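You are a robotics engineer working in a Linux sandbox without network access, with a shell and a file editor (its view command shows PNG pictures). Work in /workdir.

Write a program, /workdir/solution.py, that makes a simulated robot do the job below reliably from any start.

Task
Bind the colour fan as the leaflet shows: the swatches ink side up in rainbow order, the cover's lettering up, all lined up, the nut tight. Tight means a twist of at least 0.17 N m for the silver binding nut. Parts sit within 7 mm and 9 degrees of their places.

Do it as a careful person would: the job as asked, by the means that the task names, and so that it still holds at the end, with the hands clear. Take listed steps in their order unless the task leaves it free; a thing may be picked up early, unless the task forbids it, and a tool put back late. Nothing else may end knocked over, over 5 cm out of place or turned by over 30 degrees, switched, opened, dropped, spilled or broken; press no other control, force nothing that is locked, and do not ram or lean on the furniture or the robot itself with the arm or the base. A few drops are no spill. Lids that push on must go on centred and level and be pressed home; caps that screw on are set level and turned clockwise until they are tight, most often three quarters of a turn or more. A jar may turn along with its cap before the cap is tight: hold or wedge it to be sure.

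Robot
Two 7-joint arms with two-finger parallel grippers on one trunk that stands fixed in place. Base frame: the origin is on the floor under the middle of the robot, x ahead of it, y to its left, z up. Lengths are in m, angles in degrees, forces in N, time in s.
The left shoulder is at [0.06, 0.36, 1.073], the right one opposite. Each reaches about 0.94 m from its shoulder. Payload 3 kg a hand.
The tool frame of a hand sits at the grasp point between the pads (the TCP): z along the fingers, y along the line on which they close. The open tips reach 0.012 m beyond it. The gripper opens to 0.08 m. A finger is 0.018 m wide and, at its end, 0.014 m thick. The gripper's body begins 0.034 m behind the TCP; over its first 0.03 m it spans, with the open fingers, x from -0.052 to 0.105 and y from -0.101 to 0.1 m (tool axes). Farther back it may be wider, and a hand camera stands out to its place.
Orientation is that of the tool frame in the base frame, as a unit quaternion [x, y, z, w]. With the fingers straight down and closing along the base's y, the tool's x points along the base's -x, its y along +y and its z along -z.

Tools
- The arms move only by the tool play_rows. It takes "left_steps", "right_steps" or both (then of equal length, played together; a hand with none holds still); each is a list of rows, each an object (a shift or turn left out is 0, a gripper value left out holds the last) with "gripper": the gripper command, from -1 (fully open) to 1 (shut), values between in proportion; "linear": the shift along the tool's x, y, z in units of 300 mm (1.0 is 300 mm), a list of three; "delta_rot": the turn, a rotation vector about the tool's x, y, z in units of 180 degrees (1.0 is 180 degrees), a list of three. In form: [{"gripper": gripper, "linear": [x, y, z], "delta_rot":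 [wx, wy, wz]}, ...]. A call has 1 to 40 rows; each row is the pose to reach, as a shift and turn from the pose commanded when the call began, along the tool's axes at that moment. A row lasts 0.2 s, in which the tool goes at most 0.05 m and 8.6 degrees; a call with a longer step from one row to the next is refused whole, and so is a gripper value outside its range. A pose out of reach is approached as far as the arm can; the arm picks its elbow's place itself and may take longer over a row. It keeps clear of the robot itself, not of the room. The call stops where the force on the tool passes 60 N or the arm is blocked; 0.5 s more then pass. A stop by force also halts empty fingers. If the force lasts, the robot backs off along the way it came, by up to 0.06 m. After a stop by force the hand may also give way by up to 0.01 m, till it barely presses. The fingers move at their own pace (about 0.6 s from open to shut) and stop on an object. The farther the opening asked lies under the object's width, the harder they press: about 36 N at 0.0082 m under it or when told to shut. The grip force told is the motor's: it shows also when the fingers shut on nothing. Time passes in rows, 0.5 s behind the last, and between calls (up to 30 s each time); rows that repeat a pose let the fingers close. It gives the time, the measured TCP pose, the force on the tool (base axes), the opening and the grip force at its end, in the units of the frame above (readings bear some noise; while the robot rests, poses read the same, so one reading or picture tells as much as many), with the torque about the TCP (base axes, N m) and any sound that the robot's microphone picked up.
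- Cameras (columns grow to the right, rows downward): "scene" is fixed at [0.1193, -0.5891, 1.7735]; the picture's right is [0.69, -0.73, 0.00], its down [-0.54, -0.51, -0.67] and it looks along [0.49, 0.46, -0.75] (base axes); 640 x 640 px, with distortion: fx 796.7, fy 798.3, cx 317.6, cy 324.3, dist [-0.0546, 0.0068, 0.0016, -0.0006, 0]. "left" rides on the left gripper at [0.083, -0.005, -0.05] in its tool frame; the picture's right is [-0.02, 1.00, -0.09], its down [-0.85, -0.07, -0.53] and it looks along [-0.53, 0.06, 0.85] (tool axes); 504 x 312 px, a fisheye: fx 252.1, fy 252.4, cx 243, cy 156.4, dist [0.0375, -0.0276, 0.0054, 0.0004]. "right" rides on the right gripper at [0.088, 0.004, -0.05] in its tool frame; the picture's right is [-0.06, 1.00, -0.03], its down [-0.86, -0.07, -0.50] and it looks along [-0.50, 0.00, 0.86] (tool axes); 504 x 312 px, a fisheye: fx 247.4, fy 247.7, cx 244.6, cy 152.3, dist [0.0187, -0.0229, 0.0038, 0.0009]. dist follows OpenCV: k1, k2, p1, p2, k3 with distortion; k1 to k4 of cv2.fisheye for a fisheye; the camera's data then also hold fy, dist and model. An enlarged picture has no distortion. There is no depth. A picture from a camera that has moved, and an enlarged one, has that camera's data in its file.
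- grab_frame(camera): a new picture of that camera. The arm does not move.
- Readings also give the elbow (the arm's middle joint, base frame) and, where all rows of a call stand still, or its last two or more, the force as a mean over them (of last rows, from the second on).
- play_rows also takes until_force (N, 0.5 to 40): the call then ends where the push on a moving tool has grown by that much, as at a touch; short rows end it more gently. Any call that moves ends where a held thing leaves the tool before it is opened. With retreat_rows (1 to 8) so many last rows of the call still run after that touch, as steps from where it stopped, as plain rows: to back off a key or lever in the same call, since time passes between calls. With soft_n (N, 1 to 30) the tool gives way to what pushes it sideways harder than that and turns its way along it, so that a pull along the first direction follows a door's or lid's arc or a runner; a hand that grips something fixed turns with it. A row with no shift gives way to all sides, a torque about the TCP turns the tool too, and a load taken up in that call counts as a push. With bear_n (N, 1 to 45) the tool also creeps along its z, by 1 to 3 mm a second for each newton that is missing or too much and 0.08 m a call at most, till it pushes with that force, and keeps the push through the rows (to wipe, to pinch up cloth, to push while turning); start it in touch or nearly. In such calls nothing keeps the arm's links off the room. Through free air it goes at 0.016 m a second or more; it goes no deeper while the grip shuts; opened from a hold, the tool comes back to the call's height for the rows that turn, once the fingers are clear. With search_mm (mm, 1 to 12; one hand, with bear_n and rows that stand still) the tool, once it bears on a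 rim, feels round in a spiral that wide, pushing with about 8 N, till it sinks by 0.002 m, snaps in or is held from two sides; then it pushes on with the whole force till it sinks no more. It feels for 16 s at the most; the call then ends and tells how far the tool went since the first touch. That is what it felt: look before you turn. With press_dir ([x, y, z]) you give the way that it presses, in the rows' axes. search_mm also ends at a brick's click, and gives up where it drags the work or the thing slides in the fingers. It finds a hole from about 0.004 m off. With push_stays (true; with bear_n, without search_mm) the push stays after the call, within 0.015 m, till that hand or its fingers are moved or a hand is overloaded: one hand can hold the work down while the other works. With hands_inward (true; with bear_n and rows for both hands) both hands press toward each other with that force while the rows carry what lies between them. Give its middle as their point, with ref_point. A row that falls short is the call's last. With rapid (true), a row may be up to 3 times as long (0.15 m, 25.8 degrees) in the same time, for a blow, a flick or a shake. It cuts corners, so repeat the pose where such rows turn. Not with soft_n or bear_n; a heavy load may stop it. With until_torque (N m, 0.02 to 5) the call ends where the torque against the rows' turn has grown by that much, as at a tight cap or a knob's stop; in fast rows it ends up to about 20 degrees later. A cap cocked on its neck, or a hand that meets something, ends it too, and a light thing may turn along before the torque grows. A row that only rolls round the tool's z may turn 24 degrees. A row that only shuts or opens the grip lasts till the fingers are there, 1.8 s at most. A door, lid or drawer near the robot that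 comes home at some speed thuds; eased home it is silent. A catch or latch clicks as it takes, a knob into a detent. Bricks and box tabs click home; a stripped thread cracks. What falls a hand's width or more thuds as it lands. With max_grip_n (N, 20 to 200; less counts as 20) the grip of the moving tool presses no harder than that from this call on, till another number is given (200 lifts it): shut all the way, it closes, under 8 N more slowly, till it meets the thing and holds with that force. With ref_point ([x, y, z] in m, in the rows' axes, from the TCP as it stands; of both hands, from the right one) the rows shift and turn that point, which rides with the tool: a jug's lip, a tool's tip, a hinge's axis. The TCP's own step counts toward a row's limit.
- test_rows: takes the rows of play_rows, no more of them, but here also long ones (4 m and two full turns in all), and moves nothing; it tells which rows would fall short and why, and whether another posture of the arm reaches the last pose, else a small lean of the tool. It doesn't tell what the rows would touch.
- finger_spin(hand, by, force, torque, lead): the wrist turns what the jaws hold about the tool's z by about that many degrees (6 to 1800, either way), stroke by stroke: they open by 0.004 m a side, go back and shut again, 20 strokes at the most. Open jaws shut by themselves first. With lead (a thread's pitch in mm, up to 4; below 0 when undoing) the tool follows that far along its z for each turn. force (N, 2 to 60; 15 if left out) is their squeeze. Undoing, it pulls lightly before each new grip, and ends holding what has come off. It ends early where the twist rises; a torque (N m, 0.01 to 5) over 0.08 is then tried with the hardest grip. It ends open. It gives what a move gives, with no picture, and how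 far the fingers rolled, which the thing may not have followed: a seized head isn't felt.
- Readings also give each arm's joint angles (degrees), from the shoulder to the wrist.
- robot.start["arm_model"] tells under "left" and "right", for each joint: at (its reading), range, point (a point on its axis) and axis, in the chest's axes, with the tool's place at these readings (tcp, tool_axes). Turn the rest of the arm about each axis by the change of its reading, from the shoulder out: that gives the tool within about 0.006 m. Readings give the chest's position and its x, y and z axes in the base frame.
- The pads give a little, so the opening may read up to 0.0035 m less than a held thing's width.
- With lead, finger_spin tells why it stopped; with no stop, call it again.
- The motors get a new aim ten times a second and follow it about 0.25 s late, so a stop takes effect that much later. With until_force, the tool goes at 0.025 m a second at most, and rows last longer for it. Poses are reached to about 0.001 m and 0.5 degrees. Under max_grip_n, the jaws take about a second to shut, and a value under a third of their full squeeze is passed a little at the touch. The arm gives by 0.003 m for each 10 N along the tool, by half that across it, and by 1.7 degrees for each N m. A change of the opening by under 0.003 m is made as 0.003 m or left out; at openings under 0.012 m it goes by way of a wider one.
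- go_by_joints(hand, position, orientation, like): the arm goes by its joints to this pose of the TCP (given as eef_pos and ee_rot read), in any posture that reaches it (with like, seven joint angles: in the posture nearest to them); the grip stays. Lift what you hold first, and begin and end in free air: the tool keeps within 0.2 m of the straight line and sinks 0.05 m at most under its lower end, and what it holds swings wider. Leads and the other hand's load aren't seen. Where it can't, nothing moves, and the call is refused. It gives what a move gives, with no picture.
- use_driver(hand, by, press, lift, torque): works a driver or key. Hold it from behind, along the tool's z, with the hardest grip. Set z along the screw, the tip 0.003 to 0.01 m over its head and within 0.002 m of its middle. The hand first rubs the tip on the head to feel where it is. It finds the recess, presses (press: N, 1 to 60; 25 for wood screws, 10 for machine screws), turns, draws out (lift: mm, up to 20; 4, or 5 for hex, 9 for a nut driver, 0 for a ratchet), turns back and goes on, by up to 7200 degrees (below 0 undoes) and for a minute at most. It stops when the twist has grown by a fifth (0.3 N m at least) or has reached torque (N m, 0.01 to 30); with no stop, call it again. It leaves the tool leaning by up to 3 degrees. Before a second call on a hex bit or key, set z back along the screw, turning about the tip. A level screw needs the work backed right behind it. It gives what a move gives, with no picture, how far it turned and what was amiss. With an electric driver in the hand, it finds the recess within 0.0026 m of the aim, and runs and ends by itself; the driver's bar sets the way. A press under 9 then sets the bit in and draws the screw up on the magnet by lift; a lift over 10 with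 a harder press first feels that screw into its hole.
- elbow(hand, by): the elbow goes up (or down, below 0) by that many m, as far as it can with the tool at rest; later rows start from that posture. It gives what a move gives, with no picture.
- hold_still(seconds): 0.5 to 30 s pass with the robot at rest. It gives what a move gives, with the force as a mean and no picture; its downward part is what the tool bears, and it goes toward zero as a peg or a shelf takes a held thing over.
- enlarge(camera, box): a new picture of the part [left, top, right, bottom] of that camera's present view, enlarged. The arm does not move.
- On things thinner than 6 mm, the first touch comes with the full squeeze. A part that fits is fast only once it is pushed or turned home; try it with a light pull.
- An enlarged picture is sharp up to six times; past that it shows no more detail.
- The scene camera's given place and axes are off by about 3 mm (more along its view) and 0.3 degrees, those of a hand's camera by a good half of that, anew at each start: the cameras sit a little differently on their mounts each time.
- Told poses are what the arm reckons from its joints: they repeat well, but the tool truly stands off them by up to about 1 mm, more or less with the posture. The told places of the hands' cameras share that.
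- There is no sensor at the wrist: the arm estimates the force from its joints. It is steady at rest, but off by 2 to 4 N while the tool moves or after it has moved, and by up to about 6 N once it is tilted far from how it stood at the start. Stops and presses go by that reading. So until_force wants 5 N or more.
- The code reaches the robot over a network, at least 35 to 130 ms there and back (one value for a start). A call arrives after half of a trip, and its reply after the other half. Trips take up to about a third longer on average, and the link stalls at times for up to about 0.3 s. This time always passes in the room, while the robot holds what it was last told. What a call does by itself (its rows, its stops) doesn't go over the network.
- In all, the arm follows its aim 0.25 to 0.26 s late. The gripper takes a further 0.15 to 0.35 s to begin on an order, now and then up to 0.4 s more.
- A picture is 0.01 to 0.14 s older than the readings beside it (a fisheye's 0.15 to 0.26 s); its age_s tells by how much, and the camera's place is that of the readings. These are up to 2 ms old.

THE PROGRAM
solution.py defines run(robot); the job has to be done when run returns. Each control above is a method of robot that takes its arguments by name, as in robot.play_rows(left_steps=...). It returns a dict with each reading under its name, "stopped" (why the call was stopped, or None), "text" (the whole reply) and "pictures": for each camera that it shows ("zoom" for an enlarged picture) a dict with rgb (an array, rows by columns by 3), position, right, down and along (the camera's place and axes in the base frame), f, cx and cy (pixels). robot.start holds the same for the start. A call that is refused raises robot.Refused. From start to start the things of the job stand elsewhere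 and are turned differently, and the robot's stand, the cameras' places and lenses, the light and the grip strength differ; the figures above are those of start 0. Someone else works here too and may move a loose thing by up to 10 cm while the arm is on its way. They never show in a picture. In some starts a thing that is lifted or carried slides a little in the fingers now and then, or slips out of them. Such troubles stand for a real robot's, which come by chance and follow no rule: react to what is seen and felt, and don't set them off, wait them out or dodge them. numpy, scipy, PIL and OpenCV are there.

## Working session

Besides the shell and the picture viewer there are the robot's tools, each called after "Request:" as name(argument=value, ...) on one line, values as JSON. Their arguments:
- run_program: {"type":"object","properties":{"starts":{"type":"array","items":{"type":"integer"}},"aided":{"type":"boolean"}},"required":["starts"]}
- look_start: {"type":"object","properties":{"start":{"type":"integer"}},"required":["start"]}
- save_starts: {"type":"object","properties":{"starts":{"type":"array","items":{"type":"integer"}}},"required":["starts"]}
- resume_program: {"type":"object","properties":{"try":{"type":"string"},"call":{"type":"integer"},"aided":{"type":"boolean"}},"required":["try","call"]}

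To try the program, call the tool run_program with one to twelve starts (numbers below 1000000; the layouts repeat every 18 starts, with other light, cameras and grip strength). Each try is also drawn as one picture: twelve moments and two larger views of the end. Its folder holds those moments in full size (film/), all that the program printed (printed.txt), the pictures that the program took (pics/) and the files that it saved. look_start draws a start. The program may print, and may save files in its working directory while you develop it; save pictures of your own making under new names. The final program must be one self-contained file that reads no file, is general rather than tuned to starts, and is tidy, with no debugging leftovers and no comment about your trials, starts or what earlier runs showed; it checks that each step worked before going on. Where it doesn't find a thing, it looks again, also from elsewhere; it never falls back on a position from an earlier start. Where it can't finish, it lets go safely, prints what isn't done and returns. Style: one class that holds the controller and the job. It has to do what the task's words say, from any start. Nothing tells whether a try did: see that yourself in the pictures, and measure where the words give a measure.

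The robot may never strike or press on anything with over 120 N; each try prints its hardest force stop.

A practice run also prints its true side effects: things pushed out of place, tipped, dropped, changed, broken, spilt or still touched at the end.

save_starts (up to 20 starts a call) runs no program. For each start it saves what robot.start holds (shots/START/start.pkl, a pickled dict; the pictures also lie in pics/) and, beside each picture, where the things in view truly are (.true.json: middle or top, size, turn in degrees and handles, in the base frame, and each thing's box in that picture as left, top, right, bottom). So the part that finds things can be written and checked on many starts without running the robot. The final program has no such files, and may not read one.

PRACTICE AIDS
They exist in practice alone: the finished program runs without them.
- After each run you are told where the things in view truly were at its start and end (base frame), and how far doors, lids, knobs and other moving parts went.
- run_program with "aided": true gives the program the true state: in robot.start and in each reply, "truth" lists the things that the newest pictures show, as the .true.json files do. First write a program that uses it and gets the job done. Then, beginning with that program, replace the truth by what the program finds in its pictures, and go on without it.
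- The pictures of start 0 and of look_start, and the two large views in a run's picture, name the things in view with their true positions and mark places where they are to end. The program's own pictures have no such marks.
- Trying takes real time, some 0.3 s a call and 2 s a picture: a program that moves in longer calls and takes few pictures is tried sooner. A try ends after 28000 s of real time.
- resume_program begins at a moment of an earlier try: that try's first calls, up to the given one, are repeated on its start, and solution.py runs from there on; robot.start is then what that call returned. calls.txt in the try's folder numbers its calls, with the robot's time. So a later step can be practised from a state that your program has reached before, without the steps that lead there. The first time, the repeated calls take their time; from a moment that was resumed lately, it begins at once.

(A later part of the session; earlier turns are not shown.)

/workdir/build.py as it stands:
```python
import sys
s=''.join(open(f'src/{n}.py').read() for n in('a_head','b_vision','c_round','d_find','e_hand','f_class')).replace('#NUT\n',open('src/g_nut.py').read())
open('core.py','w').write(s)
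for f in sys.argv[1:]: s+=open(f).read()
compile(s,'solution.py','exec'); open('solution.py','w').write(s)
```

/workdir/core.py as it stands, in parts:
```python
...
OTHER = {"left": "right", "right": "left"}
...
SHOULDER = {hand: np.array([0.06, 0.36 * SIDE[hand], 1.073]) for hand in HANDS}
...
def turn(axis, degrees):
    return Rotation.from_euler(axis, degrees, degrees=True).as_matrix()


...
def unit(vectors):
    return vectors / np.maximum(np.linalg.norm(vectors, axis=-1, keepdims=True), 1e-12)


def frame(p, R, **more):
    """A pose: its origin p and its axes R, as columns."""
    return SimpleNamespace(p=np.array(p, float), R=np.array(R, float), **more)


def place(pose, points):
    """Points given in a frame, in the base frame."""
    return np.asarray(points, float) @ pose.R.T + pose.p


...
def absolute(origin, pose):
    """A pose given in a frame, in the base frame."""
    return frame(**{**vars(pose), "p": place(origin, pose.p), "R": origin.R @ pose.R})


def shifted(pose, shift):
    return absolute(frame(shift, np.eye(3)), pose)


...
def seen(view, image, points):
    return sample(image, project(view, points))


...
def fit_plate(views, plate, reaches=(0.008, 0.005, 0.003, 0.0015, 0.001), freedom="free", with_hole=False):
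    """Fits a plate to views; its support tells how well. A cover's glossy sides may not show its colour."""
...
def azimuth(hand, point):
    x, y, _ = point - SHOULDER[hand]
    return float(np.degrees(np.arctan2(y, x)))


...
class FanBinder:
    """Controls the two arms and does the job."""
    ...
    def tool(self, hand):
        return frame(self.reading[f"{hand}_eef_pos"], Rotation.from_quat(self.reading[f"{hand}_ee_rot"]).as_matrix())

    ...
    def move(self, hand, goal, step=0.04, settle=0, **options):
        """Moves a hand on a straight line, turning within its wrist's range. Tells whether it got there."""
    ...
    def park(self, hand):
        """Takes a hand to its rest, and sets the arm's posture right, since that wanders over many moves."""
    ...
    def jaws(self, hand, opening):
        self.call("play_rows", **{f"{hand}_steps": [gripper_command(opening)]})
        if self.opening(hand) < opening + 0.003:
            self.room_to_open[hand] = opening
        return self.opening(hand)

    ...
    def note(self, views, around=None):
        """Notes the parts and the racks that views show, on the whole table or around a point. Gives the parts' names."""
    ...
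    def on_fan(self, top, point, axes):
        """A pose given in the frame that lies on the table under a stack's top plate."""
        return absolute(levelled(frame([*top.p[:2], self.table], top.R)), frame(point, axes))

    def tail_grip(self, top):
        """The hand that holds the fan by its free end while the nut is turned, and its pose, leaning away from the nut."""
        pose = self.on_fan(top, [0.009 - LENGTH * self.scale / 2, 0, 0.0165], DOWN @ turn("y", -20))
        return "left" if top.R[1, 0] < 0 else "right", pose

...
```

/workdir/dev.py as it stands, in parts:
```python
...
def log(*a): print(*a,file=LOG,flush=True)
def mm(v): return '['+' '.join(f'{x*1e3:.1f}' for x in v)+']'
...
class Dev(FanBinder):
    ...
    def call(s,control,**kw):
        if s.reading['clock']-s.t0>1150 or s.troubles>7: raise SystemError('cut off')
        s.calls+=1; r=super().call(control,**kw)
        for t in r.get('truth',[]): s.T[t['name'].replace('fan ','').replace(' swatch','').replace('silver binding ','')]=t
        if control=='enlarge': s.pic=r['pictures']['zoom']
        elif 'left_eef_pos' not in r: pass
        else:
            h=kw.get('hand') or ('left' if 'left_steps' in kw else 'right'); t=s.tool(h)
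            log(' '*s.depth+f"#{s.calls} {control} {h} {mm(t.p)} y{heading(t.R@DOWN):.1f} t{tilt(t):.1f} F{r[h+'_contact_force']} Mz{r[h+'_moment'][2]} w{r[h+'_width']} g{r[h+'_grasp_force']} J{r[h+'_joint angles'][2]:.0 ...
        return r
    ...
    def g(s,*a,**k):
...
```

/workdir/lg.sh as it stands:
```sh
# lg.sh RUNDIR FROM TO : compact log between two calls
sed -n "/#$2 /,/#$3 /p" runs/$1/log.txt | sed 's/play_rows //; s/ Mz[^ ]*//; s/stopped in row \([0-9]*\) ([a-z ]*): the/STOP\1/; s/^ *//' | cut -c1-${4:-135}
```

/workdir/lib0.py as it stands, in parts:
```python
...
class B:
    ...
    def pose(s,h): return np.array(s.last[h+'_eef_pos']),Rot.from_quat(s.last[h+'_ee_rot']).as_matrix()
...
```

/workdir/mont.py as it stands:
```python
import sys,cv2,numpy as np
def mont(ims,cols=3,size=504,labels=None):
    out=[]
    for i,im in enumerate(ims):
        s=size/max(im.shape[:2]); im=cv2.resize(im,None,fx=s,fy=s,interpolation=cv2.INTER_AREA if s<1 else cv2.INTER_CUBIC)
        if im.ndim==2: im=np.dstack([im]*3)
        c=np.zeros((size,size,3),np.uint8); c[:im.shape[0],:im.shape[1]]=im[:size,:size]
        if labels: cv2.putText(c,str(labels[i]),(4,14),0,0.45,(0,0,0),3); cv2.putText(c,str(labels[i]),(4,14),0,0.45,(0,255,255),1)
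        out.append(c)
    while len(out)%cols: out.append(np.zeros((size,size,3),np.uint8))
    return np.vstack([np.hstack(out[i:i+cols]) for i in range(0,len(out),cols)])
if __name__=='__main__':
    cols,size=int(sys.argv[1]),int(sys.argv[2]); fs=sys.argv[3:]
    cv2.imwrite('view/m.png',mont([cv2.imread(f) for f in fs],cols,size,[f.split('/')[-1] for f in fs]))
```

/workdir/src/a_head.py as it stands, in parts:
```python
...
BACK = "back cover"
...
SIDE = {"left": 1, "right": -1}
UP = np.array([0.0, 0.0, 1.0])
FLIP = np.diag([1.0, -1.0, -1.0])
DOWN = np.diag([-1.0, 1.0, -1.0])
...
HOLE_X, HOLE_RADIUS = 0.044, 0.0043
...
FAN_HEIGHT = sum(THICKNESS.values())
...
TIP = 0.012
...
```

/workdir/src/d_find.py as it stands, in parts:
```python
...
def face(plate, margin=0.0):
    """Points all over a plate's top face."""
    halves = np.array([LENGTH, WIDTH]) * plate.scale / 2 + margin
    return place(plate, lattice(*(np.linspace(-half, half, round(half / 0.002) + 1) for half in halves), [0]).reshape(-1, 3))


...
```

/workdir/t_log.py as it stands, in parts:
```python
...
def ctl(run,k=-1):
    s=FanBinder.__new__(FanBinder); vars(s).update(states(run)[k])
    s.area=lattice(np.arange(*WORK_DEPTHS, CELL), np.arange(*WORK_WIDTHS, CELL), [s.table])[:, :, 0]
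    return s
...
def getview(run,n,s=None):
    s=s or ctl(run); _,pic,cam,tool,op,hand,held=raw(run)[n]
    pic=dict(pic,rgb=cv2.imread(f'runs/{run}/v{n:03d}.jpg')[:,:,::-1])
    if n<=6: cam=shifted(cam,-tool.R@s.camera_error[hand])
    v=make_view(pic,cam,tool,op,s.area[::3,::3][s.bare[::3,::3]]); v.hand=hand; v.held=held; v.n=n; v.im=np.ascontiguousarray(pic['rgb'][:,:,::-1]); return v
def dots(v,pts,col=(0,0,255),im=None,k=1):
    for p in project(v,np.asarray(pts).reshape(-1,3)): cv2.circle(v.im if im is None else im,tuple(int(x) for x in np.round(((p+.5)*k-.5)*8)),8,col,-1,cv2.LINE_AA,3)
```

```bash
cd /workdir && grep -E "find -> <teal" runs/033_start42/log.txt | cut -c1-140; grep -E "find -> <green" runs/033_start50/log.txt | cut -c1-140;  grep -E "find -> <front|choose_grip" runs/033_start45/log.txt | tail -22 | head -16| cut -c1-140; bash lg.sh 033_start47 46 70 100 | head -40; python3 mont.py 3 400 runs/033_start45/v085.jpg runs/033_start45/v088.jpg runs/033_start45/v089.jpg runs/033_start4/v053.jpg runs/033_start42/v066.jpg runs/033_start47/v084.jpg
```

```text
  find -> <teal[826.5 30.3 752.5] h-161.7 t2.6 sup=0.811> v27 true [0.826, 0.031, 0.752] -162.0 0
  find -> <teal[826.7 30.1 752.2] h-161.0 t1.9 sup=0.931> v29 true [0.826, 0.031, 0.752] -162.0 0
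  find -> <teal[736.5 -56.0 743.1] h138.8 t0.4 sup=1> v32 true [0.74, -0.055, 0.736] 139.0 0
  find -> <green[814.1 -164.1 745.0] h-175.5 t9.3 sup=1> v47 true [0.815, -0.164, 0.741] -175.0 9
  find -> <green[768.9 -156.6 735.2] h175.6 t0.0 sup=0.992> v50 true [0.769, -0.156, 0.732] 176.0 0
  find -> <front cover[585.1 119.2 753.8] h-114.5 t0.0 sup=0.851> v85 true [0.587, 0.118, 0.751] -115.0 0
   choose_grip -> <[54.9 0.0 4.0] h0.0 t0.0 cos=7.1 ope=0.0473 left> v85 
   choose_grip -> <[-51.3 0.0 3.7] h0.0 t12.0 cos=7.02 ope=0.0473 left> v85 
   choose_grip -> <[77.0 -0.0 4.0] h-180.0 t0.0 cos=9.94 ope=0 left> v85 
  find -> <front cover[582.1 128.9 765.3] h-110.9 t10.4 sup=0.715> v86 true [0.592, 0.129, 0.751] -115.0 0
   choose_grip -> <[-9.2 0.0 4.0] h0.0 t0.0 cos=0.992 ope=0.0473 left> v86 
  find -> <front cover[589.4 130.4 753.8] h-114.8 t0.0 sup=0.845> v87 true [0.592, 0.129, 0.751] -115.0 0
   choose_grip -> <[57.4 0.0 3.7] h0.0 t12.0 cos=10.7 ope=0.0473 left> v87 
   choose_grip -> <[-48.8 0.0 4.0] h0.0 t0.0 cos=5.28 ope=0.0473 left> v87 
   choose_grip -> <[77.0 -0.0 4.0] h180.0 t0.0 cos=8.2 ope=0 left> v87 
  find -> <front cover[580.3 131.6 767.8] h-110.0 t13.0 sup=0.688> v88 true [0.592, 0.131, 0.751] -115.0 0
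  choose_grip -> <[33.6 0.0 4.0] h0.0 t0.0 cos=7.46 ope=0.0445 left> v88 
  find -> <front cover[580.5 132.0 767.2] h-110.0 t12.7 sup=0.709> v90 true [0.592, 0.131, 0.751] -115.0 0
  choose_grip -> <[30.5 0.0 4.0] h0.0 t0.0 cos=7.01 ope=0.0445 left> v90 
  find -> <front cover[580.6 131.6 767.1] h-110.0 t12.5 sup=0.708> v92 true [0.592, 0.131, 0.751] -115.0 0
  choose_grip -> <[30.5 0.0 4.0] h0.0 t0.0 cos=7.11 ope=0.0445 left> v92 
```

View /workdir/view/m.png

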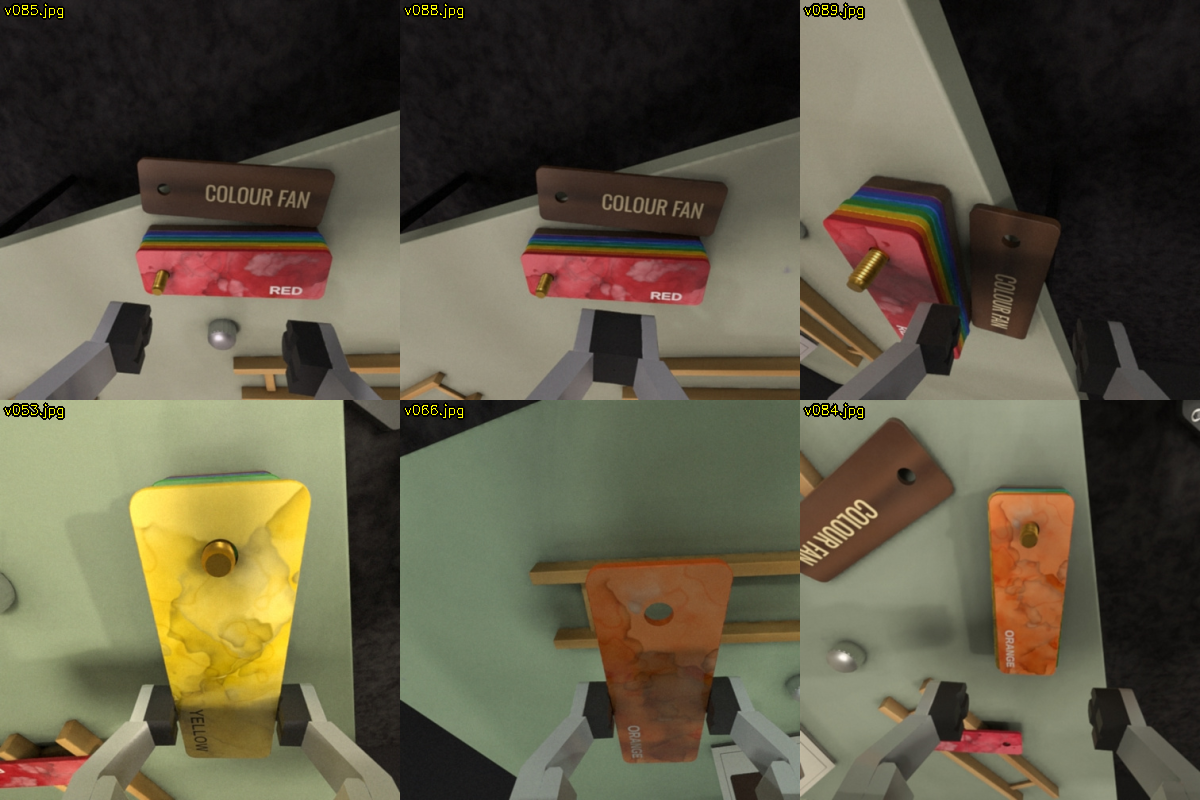

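```bash
cd /workdir && python3 build.py && cat > t_sh.py <<'E'
from t_log import *
from mont import mont
ims=[]
for run,n,c in (('033_start4',53,'yellow'),('033_start42',66,'orange'),('033_start47',84,'orange'),('033_start42',28,'teal')):
    s=ctl(run); v=getview(run,n,s)
    ims+=[v.im,np.uint8(255*v.share[c]*(0.3+0.7*v.clear))]
    if v.held:
        pl=absolute(v.tool,v.held); t=seen(v,v.tint,face(pl,-0.003)); print(np.percentile(t,[5,25,50,75,95],axis=0).T.round(2))
        f=fit_plate([v],fit_plate([v],pl,(0.008,0.004,0.002)),(0.001,0.0005),with_hole=True); print(f.support,(f.p-pl.p)*1e3)
cv2.imwrite('view/m.png',mont(ims,4,300))
E
python3 t_sh.py
```

```text
[[ 0.17  0.2   0.22  0.23  0.26]
 [-1.67 -1.06 -0.64 -0.45 -0.32]
 [-0.73 -0.51 -0.26 -0.03  0.23]]
0.5366265177726746 [ 0.00322644 -0.01052824 -0.03650659]
[[ 0.39  0.48  0.53  0.6   0.75]
 [-0.61 -0.33 -0.17 -0.11 -0.02]
 [-0.78 -0.62 -0.53 -0.41 -0.27]]
0.5152064561843872 [-0.17845375  0.04489263  0.63934483]
```

View /workdir/view/m.png

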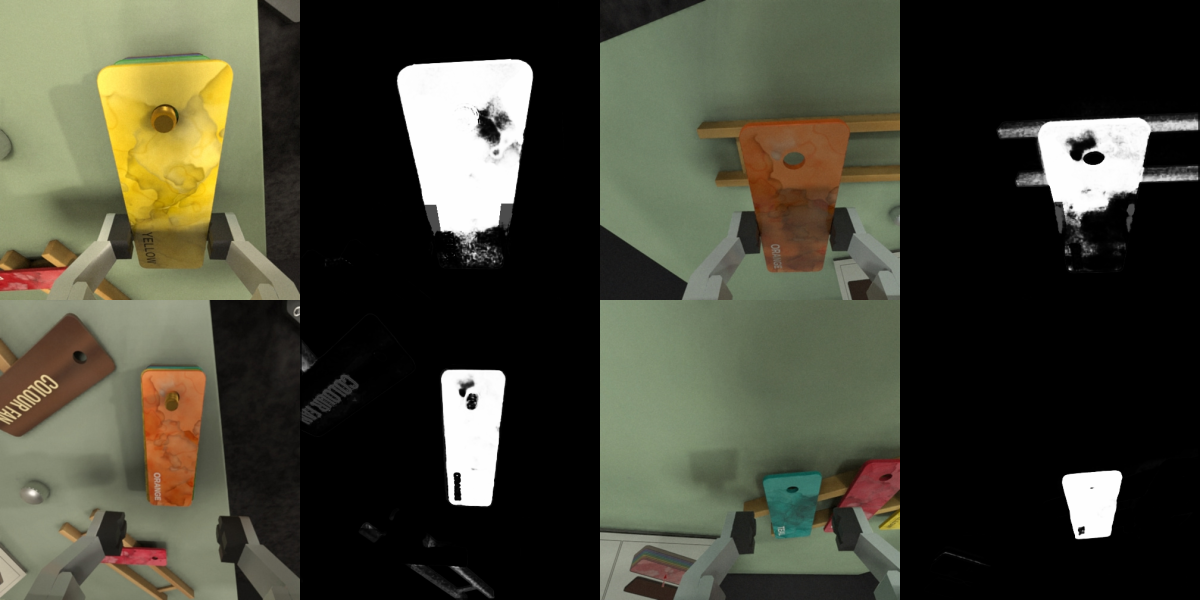

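```bash
cd /workdir && for r in 4 45 50; do grep -B4 "slipped out" runs/033_start$r/log.txt | grep -E "#[0-9]+ play|TROUBLE" | sed 's/play_rows //; s/ F\[.*\] Mz[^ ]*//; s/^ *//' | cut -c1-105; done
cat > x10.py <<'E'

def rows_to(s,hand,goals):
    start=s.aim[hand]
    return [{"linear":((g.p-start.p)@start.R/0.3).tolist(),"delta_rot":(Rotation.from_matrix(start.R.T@g.R).as_rotvec()/np.pi).tolist()} for g in goals]
def run(robot):
    s=Dev(robot); s.table=0.80; t0=time.time()
    s.jaws('left',0.044); s.jaws('right',0.04)
    first=True
    for x,y in ((0.55,-0.18),(0.62,0.0),(0.68,0.14),(0.68,-0.1)):
        for rel in (68,80,92):
            s.t0=s.reading['clock']
            h=azimuth('right',np.array([x,y,0]))+rel
            top=frame([x,y,0.83],turn('z',h)); holder,hold=s.tail_grip(top)
            middle=s.on_fan(top,[HOLE_X,0,FAN_HEIGHT+TIP+0.004],FLIP)
            try:
                s.park('left'); s.park('right'); s.move('right',hold)
                s.move('left',shifted(middle,0.04*top.R[:,0]+0.045*UP))
            except Trouble as e: log('FAIL',x,y,rel,e); continue
            for dz,roll in ((0.045,0),(0.02,0),(0,0),(0,35),(0,-35)):
                gs=[frame(middle.p+dz*UP+d*top.R[:,0],middle.R@turn('z',roll)) for d in (0.04,0.03,0.02,0.015,0.01,0.005,0,-0.005,-0.01,-0.015,-0.02,-0.03)]
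                r=robot.test_rows(left_steps=rows_to(s,'left',gs))
                log('TEST',x,y,rel,round(h),dz,roll,r['text'][:700 if first else 330].replace('\n',' / '),round(time.time()-t0)); first=False
            s.move('left',shifted(s.aim['left'],0.05*top.R[:,0]))
E
python3 build.py dev.py x10.py
```

```text
#26 left [652.7 247.0 789.4] y-125.7 t0.0 w0.0239 g0.1 J22 @44.6 
#27 left [652.7 247.0 789.4] y-125.7 t0.0 w0.0068 g49.3 J22 @45.8 
#28 left [652.1 247.2 801.1] y-125.7 t0.0 w0.0068 g49.7 J22 @47.1 
#29 left [652.1 246.7 833.8] y-125.7 t0.0 w0.0 g38.3 J24 @48.1 stopped in row 2 (left hand): the held thi
TROUBLE take the back cover slipped out of the fingers # 29 v 8
#297 right [812.3 -297.3 775.0] y-3.0 t0.0 w0.0507 g0.1 J10 @416.0 stopped in row 3 (right hand): the for
#298 right [812.6 -296.4 774.9] y-2.9 t0.0 w0.0507 g0.1 J10 @417.3 stopped in row 3 (right hand): the for
#299 right [812.6 -296.4 775.0] y-2.9 t0.0 w0.0406 g51.9 J10 @418.5 
#300 right [812.4 -297.1 786.9] y-3.0 t0.0 w0.0296 g0.0 J10 @420.0 stopped in row 4 (right hand): the hel
TROUBLE take the red slipped out of the fingers # 300 v 71
#348 right [674.9 94.2 839.8] y71.0 t0.2 w0.0406 g52.5 J23 @474.9 
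#349 right [674.6 94.5 818.6] y71.2 t0.1 w0.0406 g52.4 J22 @476.4 
#351 right [595.1 121.1 818.3] y71.2 t0.2 w0.0296 g0.0 J25 @477.8 stopped in row 5 (right hand): the held
TROUBLE thread the front cover slipped out of the fingers # 351 v 84
#26 left [773.2 212.8 778.0] y-159.5 t0.3 w0.0241 g0.0 J26 @49.6 
#27 left [773.2 212.8 778.0] y-159.5 t0.4 w0.0064 g65.1 J27 @51.0 
#28 left [772.9 212.6 790.0] y-159.5 t0.4 w0.0064 g65.3 J27 @52.5 
#29 left [773.0 213.2 821.6] y-159.4 t0.4 w0.0 g49.6 J28 @53.6 stopped in row 2 (left hand): the held thi
TROUBLE take the back cover slipped out of the fingers # 29 v 8
#40 left [785.0 217.1 821.6] y-157.3 t0.3 w0.0064 g64.9 J27 @74.5 
#41 left [674.2 56.9 822.6] y20.0 t0.6 w0.0 g49.2 J-3 @79.5 stopped in row 23 (left hand): the held thing
TROUBLE put_down the back cover slipped out of the fingers # 41 v 10
#111 left [717.6 275.7 821.3] y43.5 t0.2 w0.0294 g0.1 J-12 @181.6 stopped in row 8 (left hand): the held 
TROUBLE thread the blue slipped out of the fingers # 111 v 26
#378 right [686.0 -70.3 821.5] y-26.0 t0.3 w0.0286 g0.1 J3 @515.3 stopped in row 4 (right hand): the held
TROUBLE thread the front cover slipped out of the fingers # 378 v 96
```

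Request:
run_program(starts=[4], aided=true)

```text
start 4: the program ran to its end; ended at 220 s after 135 calls; force stops 0; side effects: none; picture: runs/034_start4/film.png
truly, at the start (base frame, m): fan back cover middle [0.625, 0.208, 0.766], turned -126.0 degrees; purple swatch middle [0.787, -0.162, 0.759], turned -21.0 degrees; blue swatch middle [0.821, 0.35, 0.756], turned -14.0 degrees; teal swatch middle [0.771, 0.16, 0.744], turned -13.0 degrees; green swatch middle [0.788, -0.221, 0.759], turned -11.0 degrees; yellow swatch middle [0.805, 0.287, 0.759], turned -14.0 degrees; orange swatch middle [0.775, -0.285, 0.754], turned -8.0 degrees; red swatch middle [0.789, 0.224, 0.759], turned -14.0 degrees; fan front cover middle [0.813, -0.094, 0.759], turned -11.0 degrees; silver binding nut middle [0.698, 0.08, 0.752], turned -172.0 degrees; drying rack middle [0.782, -0.146, 0.75], turned -98.0 degrees; drying rack middle [0.775, 0.319, 0.75], turned -92.0 degrees
truly, at the end (base frame, m): fan back cover middle [0.602, 0.126, 0.766], turned -123.0 degrees; purple swatch middle [0.787, -0.162, 0.759], turned -21.0 degrees; blue swatch middle [0.821, 0.35, 0.756], turned -14.0 degrees; teal swatch middle [0.771, 0.16, 0.744], turned -13.0 degrees; green swatch middle [0.788, -0.221, 0.759], turned -11.0 degrees; yellow swatch middle [0.805, 0.287, 0.759], turned -14.0 degrees; orange swatch middle [0.775, -0.285, 0.754], turned -8.0 degrees; red swatch middle [0.789, 0.224, 0.759], turned -14.0 degrees; fan front cover middle [0.813, -0.094, 0.759], turned -11.0 degrees; silver binding nut middle [0.698, 0.08, 0.752], turned -172.0 degrees; drying rack middle [0.782, -0.146, 0.75], turned -98.0 degrees; colour fan leaflet middle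 [1.001, -0.088, 0.867], turned -96.0 degrees; drying rack middle [0.775, 0.319, 0.75], turned -92.0 degrees
```

```bash
cd /workdir && grep -E "TEST|FAIL" runs/034_start4/log.txt | head -3 | cut -c1-800; grep -E "TEST|FAIL" runs/034_start4/log.txt | awk '{m=match($0,/row [0-9]+/); printf "%s %s %s %s %s %s %s | ", $2,$3,$4,$5,$6,$7,(m?substr($0,m,RLENGTH):"ok"); if (NR%5==0) print ""}'; grep -E "right .* t(19|20)" runs/034_start4/log.txt | grep -oE "J[-0-9]+" | tr '\n' ' '
```

```text
TEST 0.55 -0.18 68 88 0.045 0 left hand would fall short: row 5, 6, 7, 8, 9, 10, 11, 12 (row 5: the arm would meet the other arm; short by 0.006 m and 0.0 degrees; no clear posture reaches the last pose from here; it does with the tool turned by [-30.0, 1.0, 0.0] degrees about the base axes) 9
TEST 0.55 -0.18 68 88 0.02 0 left hand would fall short: row 5, 6, 7, 8, 9, 10, 11, 12 (row 5: the arm would meet the other arm; short by 0.006 m and 0.0 degrees; no clear posture reaches the last pose from here; it does with the tool turned by [-10.0, 11.0, 0.0] degrees about the base axes) 9
TEST 0.55 -0.18 68 88 0 0 left hand would fall short: row 5, 6, 7, 8, 9, 10, 11, 12 (row 5: the arm would meet the other arm; short by 0.005 m and 0.0 degrees; no clear posture reaches the last pose from here; it does with the tool turned by [-22.0, -21.0, 0.0] degrees about the base axes) 9
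0.55 -0.18 68 88 0.045 0 row 5 | 0.55 -0.18 68 88 0.02 0 row 5 | 0.55 -0.18 68 88 0 0 row 5 | 0.55 -0.18 68 88 0 35 row 5 | 0.55 -0.18 68 88 0 -35 row 5 | 
0.55 -0.18 80 100 0.045 0 row 3 | 0.55 -0.18 80 100 0.02 0 row 3 | 0.55 -0.18 80 100 0 0 row 3 | 0.55 -0.18 80 100 0 35 row 3 | 0.55 -0.18 80 100 0 -35 row 3 | 
0.55 -0.18 92 112 0.045 0 row 3 | 0.55 -0.18 92 112 0.02 0 row 3 | 0.55 -0.18 92 112 0 0 row 3 | 0.55 -0.18 92 112 0 35 row 3 | 0.55 -0.18 92 112 0 -35 row 3 | 
0.62 0.0 68 101 0.045 0 ok | 0.62 0.0 68 101 0.02 0 ok | 0.62 0.0 68 101 0 0 ok | 0.62 0.0 68 101 0 35 ok | 0.62 0.0 68 101 0 -35 ok | 
0.62 0.0 80 113 0.045 0 ok | 0.62 0.0 80 113 0.02 0 ok | 0.62 0.0 80 113 0 0 ok | 0.62 0.0 80 113 0 35 ok | 0.62 0.0 80 113 0 -35 ok | 
0.62 0.0 92 125 0.045 0 row 12 | 0.62 0.0 92 125 0.02 0 row 12 | 0.62 0.0 92 125 0 0 row 12 | 0.62 0.0 92 125 0 35 row 12 | 0.62 0.0 92 125 0 -35 row 12 | 
0.68 0.14 68 107 0.045 0 ok | 0.68 0.14 68 107 0.02 0 ok | 0.68 0.14 68 107 0 0 ok | 0.68 0.14 68 107 0 35 ok | 0.68 0.14 68 107 0 -35 ok | 
0.68 0.14 80 119 0.045 0 ok | 0.68 0.14 80 119 0.02 0 ok | 0.68 0.14 80 119 0 0 ok | 0.68 0.14 80 119 0 35 ok | 0.68 0.14 80 119 0 -35 ok | 
0.68 0.14 92 131 0.045 0 row 12 | 0.68 0.14 92 131 0.02 0 row 12 | 0.68 0.14 92 131 0 0 row 12 | 0.68 0.14 92 131 0 35 row 12 | 0.68 0.14 92 131 0 -35 row 11 | 
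0.68 -0.1 68 91 0.045 0 ok | 0.68 -0.1 68 91 0.02 0 ok | 0.68 -0.1 68 91 0 0 ok | 0.68 -0.1 68 91 0 35 ok | 0.68 -0.1 68 91 0 -35 ok | 
0.68 -0.1 80 103 0.045 0 row 12 | 0.68 -0.1 80 103 0.02 0 row 11 | 0.68 -0.1 80 103 0 0 row 12 | 0.68 -0.1 80 103 0 35 row 11 | 0.68 -0.1 80 103 0 -35 row 12 | 
0.68 -0.1 92 115 0.045 0 row 8 | 0.68 -0.1 92 115 0.02 0 row 9 | 0.68 -0.1 92 115 0 0 row 9 | 0.68 -0.1 92 115 0 35 row 9 | 0.68 -0.1 92 115 0 -35 row 9 | 
J16 J14 J19 J19 J22 J24 J31 J34 J34 J37 J36 J40 J37 J39 J26 J27 J27 J29 J24 J26 J26 J28 J28 
```

```bash
cd /workdir && cat > t_wr.py <<'E'
from core import *
s=FanBinder.__new__(FanBinder); s.scale=1
def wrist(hand,pose):
    to=(SHOULDER[hand]-pose.p)@pose.R
    return place(pose,0.088*unit(to*[1,1,0])-0.207*UP)
def gap(x,y,h,table=0.8,scale=1):
    s.table=table; s.scale=scale
    top=frame([x,y,0.83],turn('z',h)); holder,hold=s.tail_grip(top)
    middle=s.on_fan(top,[HOLE_X*scale,0,FAN_HEIGHT+TIP+0.004],FLIP)
    d=wrist(holder,hold)-wrist(OTHER[holder],middle)
    return round(1e3*np.linalg.norm(d)),round(1e3*np.linalg.norm(d[:2]))
for x,y,h,m in ((.55,-.18,88,-16),(.55,-.18,100,-26),(.55,-.18,112,-26),(.62,0,101,40),(.62,0,113,35),(.62,0,125,25),(.68,.14,107,40),(.68,.14,119,35),(.68,.14,131,20),(.68,-.1,91,32),(.68,-.1,103,17),(.68,-.1,115,2)): print(x,y,h,m,gap(x,y,h))
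for a in ((.55,-.18,110,.732,1.067,'fail15'),(.632,.197,-109,.73,1.03,'fail'),(.586,-.108,96,.74,1,'ok'),(.665,.127,95,.74,1,'ok'),(.597,.138,-113,.74,1,'ok~'),(.609,-.112,99,.74,1,'ok'),(.595,.135,-110,.742,1.04,'ok'),(.622,-.108,103,.735,1.017,'ok')): print(a,gap(*a[:5]))
E
python3 t_wr.py
```

```text
0.55 -0.18 88 -16 (241, 236)
0.55 -0.18 100 -26 (238, 234)
0.55 -0.18 112 -26 (234, 231)
0.62 0 101 40 (242, 237)
0.62 0 113 35 (239, 235)
0.62 0 125 25 (235, 232)
0.68 0.14 107 40 (236, 230)
0.68 0.14 119 35 (234, 230)
0.68 0.14 131 20 (231, 228)
0.68 -0.1 91 32 (235, 229)
0.68 -0.1 103 17 (233, 229)
0.68 -0.1 115 2 (230, 227)
(0.55, -0.18, 110, 0.732, 1.067, 'fail15') (237, 234)
(0.632, 0.197, -109, 0.73, 1.03, 'fail') (228, 225)
(0.586, -0.108, 96, 0.74, 1, 'ok') (238, 234)
(0.665, 0.127, 95, 0.74, 1, 'ok') (236, 229)
(0.597, 0.138, -113, 0.74, 1, 'ok~') (231, 228)
(0.609, -0.112, 99, 0.74, 1, 'ok') (236, 231)
(0.595, 0.135, -110, 0.742, 1.04, 'ok') (236, 233)
(0.622, -0.108, 103, 0.735, 1.017, 'ok') (235, 231)
```

```bash
cd /workdir && cat > x10.py <<'E'

def rows_to(s,hand,goals):
    start=s.aim[hand]
    return [{"linear":((g.p-start.p)@start.R/0.3).tolist(),"delta_rot":(Rotation.from_matrix(start.R.T@g.R).as_rotvec()/np.pi).tolist()} for g in goals]
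def run(robot):
    import re
    s=Dev(robot); s.table=0.79; t0=time.time()
    s.jaws('left',0.044); s.jaws('right',0.04)
    ds=np.arange(0.04,-0.051,-0.005)
    for x,y in ((0.55,-0.18),(0.63,-0.2),(0.6,-0.1),(0.68,-0.1)):
        for rel,pitch in ((72,20),(92,20),(80,14)):
            s.t0=s.reading['clock']
            h=azimuth('right',np.array([x,y,0]))+rel
            top=frame([x,y,0.83],turn('z',h)); hold=s.on_fan(top,[0.009-0.06,0,0.0165],DOWN@turn('y',-pitch))
            middle=s.on_fan(top,[HOLE_X,0,FAN_HEIGHT+TIP+0.004],FLIP)
            def test(tag):
                r=robot.test_rows(left_steps=rows_to(s,'left',[frame(middle.p+0.02*UP+d*top.R[:,0],middle.R) for d in ds]))
                m=re.search(r'row (\d+)',r['text'])
                log('TEST',x,y,rel,pitch,tag,'margin',round(-1e3*ds[int(m.group(1))-1]-5) if m else 99,mm(s.reading['left_elbow']),mm(s.reading['right_elbow']),np.round(s.reading['right_joint angles']).astype(int))
            try:
                s.park('left'); s.park('right'); s.move('right',hold)
                s.move('left',shifted(middle,0.045*top.R[:,0]+0.02*UP))
                test('plain')
                s.call('elbow',hand='right',by=0.1); test('R up')
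                s.call('elbow',hand='left',by=0.1); test('L up')
            except Trouble as e: log('FAIL',x,y,rel,e)
            s.move('left',shifted(s.aim['left'],0.05*top.R[:,0]))
E
python3 build.py dev.py x10.py
```

```text
(no output)
```

Request:
run_program(starts=[4], aided=true)

```text
start 4: the program ran to its end; ended at 250 s after 146 calls; force stops 0; side effects: none; picture: runs/035_start4/film.png
truly, at the start (base frame, m): fan back cover middle [0.625, 0.208, 0.766], turned -126.0 degrees; purple swatch middle [0.787, -0.162, 0.759], turned -21.0 degrees; blue swatch middle [0.821, 0.35, 0.756], turned -14.0 degrees; teal swatch middle [0.771, 0.16, 0.744], turned -13.0 degrees; green swatch middle [0.788, -0.221, 0.759], turned -11.0 degrees; yellow swatch middle [0.805, 0.287, 0.759], turned -14.0 degrees; orange swatch middle [0.775, -0.285, 0.754], turned -8.0 degrees; red swatch middle [0.789, 0.224, 0.759], turned -14.0 degrees; fan front cover middle [0.813, -0.094, 0.759], turned -11.0 degrees; silver binding nut middle [0.698, 0.08, 0.752], turned -172.0 degrees; drying rack middle [0.782, -0.146, 0.75], turned -98.0 degrees; drying rack middle [0.775, 0.319, 0.75], turned -92.0 degrees
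truly, at the end (base frame, m): fan back cover middle [0.625, 0.208, 0.766], turned -126.0 degrees; purple swatch middle [0.787, -0.162, 0.759], turned -21.0 degrees; blue swatch middle [0.821, 0.35, 0.756], turned -14.0 degrees; teal swatch middle [0.771, 0.16, 0.744], turned -13.0 degrees; green swatch middle [0.788, -0.221, 0.759], turned -11.0 degrees; yellow swatch middle [0.805, 0.287, 0.759], turned -14.0 degrees; orange swatch middle [0.775, -0.285, 0.754], turned -8.0 degrees; red swatch middle [0.789, 0.224, 0.759], turned -14.0 degrees; fan front cover middle [0.813, -0.094, 0.759], turned -11.0 degrees; silver binding nut middle [0.698, 0.08, 0.752], turned -172.0 degrees; drying rack middle [0.782, -0.146, 0.75], turned -98.0 degrees; colour fan leaflet middle [1.001, -0.088, 0.867], turned -96.0 degrees; drying rack middle [0.775, 0.319, 0.75], turned -92.0 degrees
```

```bash
cd /workdir && grep -E "TEST|FAIL" runs/035_start4/log.txt | sed 's/\.[0-9]\([] ]\)/\1/g' | cut -c5-150; grep -m2 "elbow" runs/035_start4/log.txt | cut -c1-400
```

```text
 0.55 -0.18 72 20 plain margin -20 [264 215 1282] [257 -351 1333] [  -4   23   17  135   35   24 -113]
 0.55 -0.18 72 20 R up margin -20 [266 215 1281] [258 -351 1332] [  -4   23   17  135   35   24 -113]
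 0.55 -0.18 72 20 L up margin -20 [266 215 1281] [258 -351 1332] [  -4   23   17  135   35   24 -113]
 0.55 -0.18 92 20 plain margin -30 [256 218 1293] [274 -370 1318] [ -11   27   21  128   19   32 -120]
 0.55 -0.18 92 20 R up margin -30 [256 218 1293] [274 -370 1318] [ -11   27   21  128   19   32 -120]
 0.55 -0.18 92 20 L up margin -30 [256 218 1293] [274 -370 1318] [ -11   27   21  128   19   32 -120]
 0.55 -0.18 80 14 plain margin -15 [264 221 1286] [264 -372 1327] [ -13   25   24  134   10   24 -100]
 0.55 -0.18 80 14 R up margin -15 [264 221 1286] [264 -372 1327] [ -13   25   24  134   10   24 -100]
 0.55 -0.18 80 14 L up margin -15 [264 221 1286] [264 -372 1327] [ -13   25   24  134   10   24 -100]
 0.63 -0 72 20 plain margin 25 [310 203 1212] [294 -405 1295] [-20  34  28 122  11  26 -94]
 0.63 -0 72 20 R up margin 0 [309 204 1213] [292 -375 1302] [ -10   31   18  122   23   28 -103]
 0.63 -0 72 20 L up margin 0 [309 204 1213] [292 -375 1302] [ -10   31   18  122   23   28 -103]
 0.63 -0 92 20 plain margin -20 [300 209 1234] [308 -386 1284] [ -12   36   20  113   13   38 -113]
 0.63 -0 92 20 R up margin -30 [299 209 1235] [304 -347 1289] [   1   34    7  112   24   40 -121]
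 0.63 -0 92 20 L up margin -30 [299 209 1235] [304 -347 1289] [   1   34    7  112   24   40 -121]
 0.63 -0 80 14 plain margin -25 [308 208 1222] [294 -349 1301] [   0   31    9  119   18   31 -103]
 0.63 -0 80 14 R up margin -25 [307 209 1223] [294 -349 1301] [   0   31    9  119   18   31 -103]
 0.63 -0 80 14 L up margin -25 [283 180 1228] [294 -349 1301] [  -1   31    9  119   18   31 -103]
 0 -0 72 20 plain margin 0 [288 270 1287] [291 -320 1300] [   5   32   14  120   27   29 -105]
 0 -0 72 20 R up margin 0 [288 270 1288] [291 -320 1300] [   5   32   14  120   27   29 -105]
 0 -0 72 20 L up margin 0 [272 246 1294] [291 -320 1300] [   5   32   14  120   27   29 -105]
 0 -0 92 20 plain margin -25 [263 250 1304] [309 -331 1283] [   1   36   17  112   15   39 -115]
 0 -0 92 20 R up margin -25 [263 250 1304] [309 -331 1283] [   1   36   17  112   15   39 -115]
 0 -0 92 20 L up margin -25 [263 250 1304] [309 -331 1283] [   1   36   17  112   15   39 -115]
 0 -0 80 14 plain margin 0 [271 254 1298] [297 -329 1295] [  1  33  18 118   9  31 -97]
 0 -0 80 14 R up margin 0 [271 254 1298] [297 -329 1295] [  1  33  18 118   9  31 -97]
 0 -0 80 14 L up margin 0 [271 254 1298] [297 -329 1295] [  1  33  18 118   9  31 -97]
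 0.68 -0 72 20 plain margin 30 [318 247 1239] [329 -346 1256] [ -3  42  20 104  12  34 -93]
 0.68 -0 72 20 R up margin 10 [318 248 1239] [323 -317 1262] [   6   40   10  104   23   36 -100]
 0.68 -0 72 20 L up margin 10 [318 248 1239] [323 -317 1262] [  6  40  10 104  23  36 -99]
 0.68 -0 92 20 plain margin -20 [305 249 1258] [340 -323 1236] [   4   46   13   93   14   48 -112]
 0.68 -0 92 20 R up margin -20 [305 249 1258] [341 -322 1236] [   4   46   13   93   14   48 -112]
 0.68 -0 92 20 L up margin -20 [305 249 1258] [341 -322 1236] [   4   46   13   93   14   48 -112]
 0.68 -0 80 14 plain margin 0 [312 251 1247] [328 -319 1254] [  5  42  12 100   9  39 -96]
 0.68 -0 80 14 R up margin 0 [312 251 1247] [328 -318 1254] [  5  42  13 100   9  39 -96]
 0.68 -0 80 14 L up margin 0 [312 251 1247] [328 -318 1254] [  5  42  13 100   9  39 -96]
#8 elbow right [551.8 -230.8 807.5] y92.1 t19.9 F[0.4, 0.6, -1.6] Mz-0.11 w0.0399 g0.0 J17 @16.4  SHORT right hand out of reach, approached as far as the arm can: row 1 TEXT right hand out of reach, approached as far as the arm can: row 1
#9 elbow left [546.6 -91.1 858.1] y-87.7 t0.1 F[2.6, -0.9, 1.3] Mz-0.11 w0.0441 g0.1 J13 @17.4  SHORT left hand out of reach, approached as far as the arm can: row 1 TEXT left hand out of reach, approached as far as the arm can: row 1
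```

```bash
cd /workdir && cat > x10.py <<'E'

def rows_to(s,hand,goals):
    start=s.aim[hand]
    return [{"linear":((g.p-start.p)@start.R/0.3).tolist(),"delta_rot":(Rotation.from_matrix(start.R.T@g.R).as_rotvec()/np.pi).tolist()} for g in goals]
def run(robot):
    import re
    s=Dev(robot); s.table=0.79; t0=time.time()
    s.jaws('left',0.044); s.jaws('right',0.04)
    ds=np.arange(0.04,-0.051,-0.005)
    for x,y,rel,H in ((0.55,0.18,92,'right'),(0.55,0.18,72,'left'),(0.63,0.2,92,'left'),(0.6,0.1,92,'right'),(0.7,0.1,92,'left'),(0.62,0,80,'right'),(0.68,-0.14,72,'right'),(0.6,-0.18,92,'left')):
        for how in ('elbow','joints'):
            s.t0=s.reading['clock']; T=OTHER[H]
            p=np.array([x,y*SIDE[H],0.83]); h=azimuth(H,p)-rel*SIDE[H]
            top=frame(p,turn('z',h)); hold=s.tail_grip(top)[1]
            middle=s.on_fan(top,[HOLE_X,0,FAN_HEIGHT+TIP+0.004],FLIP)
            def test(tag):
                r=robot.test_rows(**{T+'_steps':rows_to(s,T,[frame(middle.p+0.02*UP+d*top.R[:,0],middle.R) for d in ds])})
                m=re.search(r'row (\d+)',r['text'])
                log('TEST',x,y,rel,H,tag,'margin',round(-1e3*ds[int(m.group(1))-1]-5) if m else 99,np.round(np.array(s.reading[H+'_elbow'])*1e3).astype(int),np.round(s.reading[H+'_joint angles']).astype(int))
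            try:
                s.park('left'); s.park('right'); s.move(H,shifted(hold,0.075*UP))
                if how=='elbow': s.call('elbow',hand=H,by=-0.04)
                else:
                    j=np.array(s.reading[H+'_joint angles'])+SIDE[H]*np.array([30,0,-30,0,30,0,-30])
                    s.call('go_by_joints',hand=H,position=s.aim[H].p.tolist(),orientation=Rotation.from_matrix(hold.R).as_quat().tolist(),like=j.tolist())
                s.aim[H]=s.tool(H); j=s.reading[H+'_joint angles'][6]
                s.move(H,hold,0.01)
                s.move(T,shifted(middle,0.045*top.R[:,0]+0.02*UP))
                test(f'{how} {j:.0f}')
            except Trouble as e: log('FAIL',x,y,rel,e)
            s.move(T,shifted(s.aim[T],0.05*top.R[:,0]))
E
python3 build.py dev.py x10.py
```

```text
(no output)
```

Request:
run_program(starts=[4], aided=true)

```text
start 4: the program ran to its end; ended at 393 s after 176 calls; force stops 0; side effects: none; picture: runs/036_start4/film.png
truly, at the start (base frame, m): fan back cover middle [0.625, 0.208, 0.766], turned -126.0 degrees; purple swatch middle [0.787, -0.162, 0.759], turned -21.0 degrees; blue swatch middle [0.821, 0.35, 0.756], turned -14.0 degrees; teal swatch middle [0.771, 0.16, 0.744], turned -13.0 degrees; green swatch middle [0.788, -0.221, 0.759], turned -11.0 degrees; yellow swatch middle [0.805, 0.287, 0.759], turned -14.0 degrees; orange swatch middle [0.775, -0.285, 0.754], turned -8.0 degrees; red swatch middle [0.789, 0.224, 0.759], turned -14.0 degrees; fan front cover middle [0.813, -0.094, 0.759], turned -11.0 degrees; silver binding nut middle [0.698, 0.08, 0.752], turned -172.0 degrees; drying rack middle [0.782, -0.146, 0.75], turned -98.0 degrees; drying rack middle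 [0.775, 0.319, 0.75], turned -92.0 degrees
truly, at the end (base frame, m): fan back cover middle [0.625, 0.208, 0.766], turned -126.0 degrees; purple swatch middle [0.787, -0.162, 0.759], turned -21.0 degrees; blue swatch middle [0.821, 0.35, 0.756], turned -14.0 degrees; teal swatch middle [0.771, 0.16, 0.744], turned -13.0 degrees; green swatch middle [0.788, -0.221, 0.759], turned -11.0 degrees; yellow swatch middle [0.805, 0.287, 0.759], turned -14.0 degrees; orange swatch middle [0.775, -0.285, 0.754], turned -8.0 degrees; red swatch middle [0.789, 0.224, 0.759], turned -14.0 degrees; fan front cover middle [0.813, -0.094, 0.759], turned -11.0 degrees; silver binding nut middle [0.698, 0.08, 0.752], turned -172.0 degrees; drying rack middle [0.782, -0.146, 0.75], turned -98.0 degrees; colour fan leaflet middle [1.001, -0.088, 0.867], turned -96.0 degrees
```

```bash
cd /workdir && grep -E "TEST|FAIL" runs/036_start4/log.txt | cut -c5-150; grep -c "SHORT" runs/036_start4/log.txt
```

```text
 0.55 0.18 92 right elbow -94 margin 35 [ 283 -482 1278] [-43  41  50 128 -21  33 -92]
 0.55 0.18 92 right joints -107 margin -5 [ 281 -429 1303] [ -30   33   39  128   -2   31 -105]
 0.55 0.18 72 left elbow -129 margin -45 [ 212  164 1285] [  68   40  -57  130   78   53 -137]
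 0.55 0.18 72 left joints -116 margin -40 [ 243  272 1329] [  34   24  -21  132   57   34 -128]
 0.63 0.2 92 left elbow -92 margin 35 [ 309  478 1248] [-38  47  46 113 -20  40 -92]
 0.63 0.2 92 left joints -129 margin -45 [ 293  264 1280] [  30   37  -25  111   48   50 -135]
 0.6 0.1 92 right elbow -90 margin 45 [ 331 -440 1237] [-29  49  48 111 -24  41 -90]
 0.6 0.1 92 right joints -94 margin 30 [ 328 -422 1248] [-25  46  44 111 -17  40 -94]
 0.7 0.1 92 left elbow -88 margin 45 [ 364  418 1178] [-22  61  46  86 -25  52 -90]
 0.7 0.1 92 left joints -118 margin -35 [ 334  264 1222] [  22   48  -10   86   34   54 -121]
 0.62 0 80 right elbow -76 margin 99 [ 356 -388 1209] [-17  55  47 101 -26  41 -76]
 0.62 0 80 right joints -78 margin 99 [ 354 -383 1213] [-16  54  45 101 -24  40 -78]
 0.68 -0.14 72 right elbow -68 margin 99 [ 374 -276 1109] [  4  74  49  62 -32  56 -70]
 0.68 -0.14 72 right joints -65 margin 99 [ 377 -285 1097] [  1  77  56  61 -41  59 -67]
 0.6 -0.18 92 left elbow -87 margin 45 [ 363  240 1095] [ 10  78  55  56 -37  68 -89]
 0.6 -0.18 92 left joints -110 margin -20 [ 311  162 1140] [  39   64   -4   58   26   65 -112]
1
```

```bash
cd /workdir && cp -r src src_v2 && python3 build.py && cat > t_sh.py <<'E'
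from t_log import *
from mont import mont
run='033_start47'; s=ctl(run,1); v=getview(run,11,s)
print(s.parts[BACK].p,s.parts['front cover'].p); print(s.note([v],s.parts['purple'].p)); print(s.parts[BACK].p)
dots(v,face(s.parts[BACK])[::7])
cv2.imwrite('view/m.png',mont([v.im],1,450))
E
python3 t_sh.py
```

```text
[0.64082157 0.0803088  0.75463897] [ 0.72435161 -0.00239303  0.76255661]
['back cover', 'purple', 'green']
[ 0.73304007 -0.01026223  0.75463897]
```

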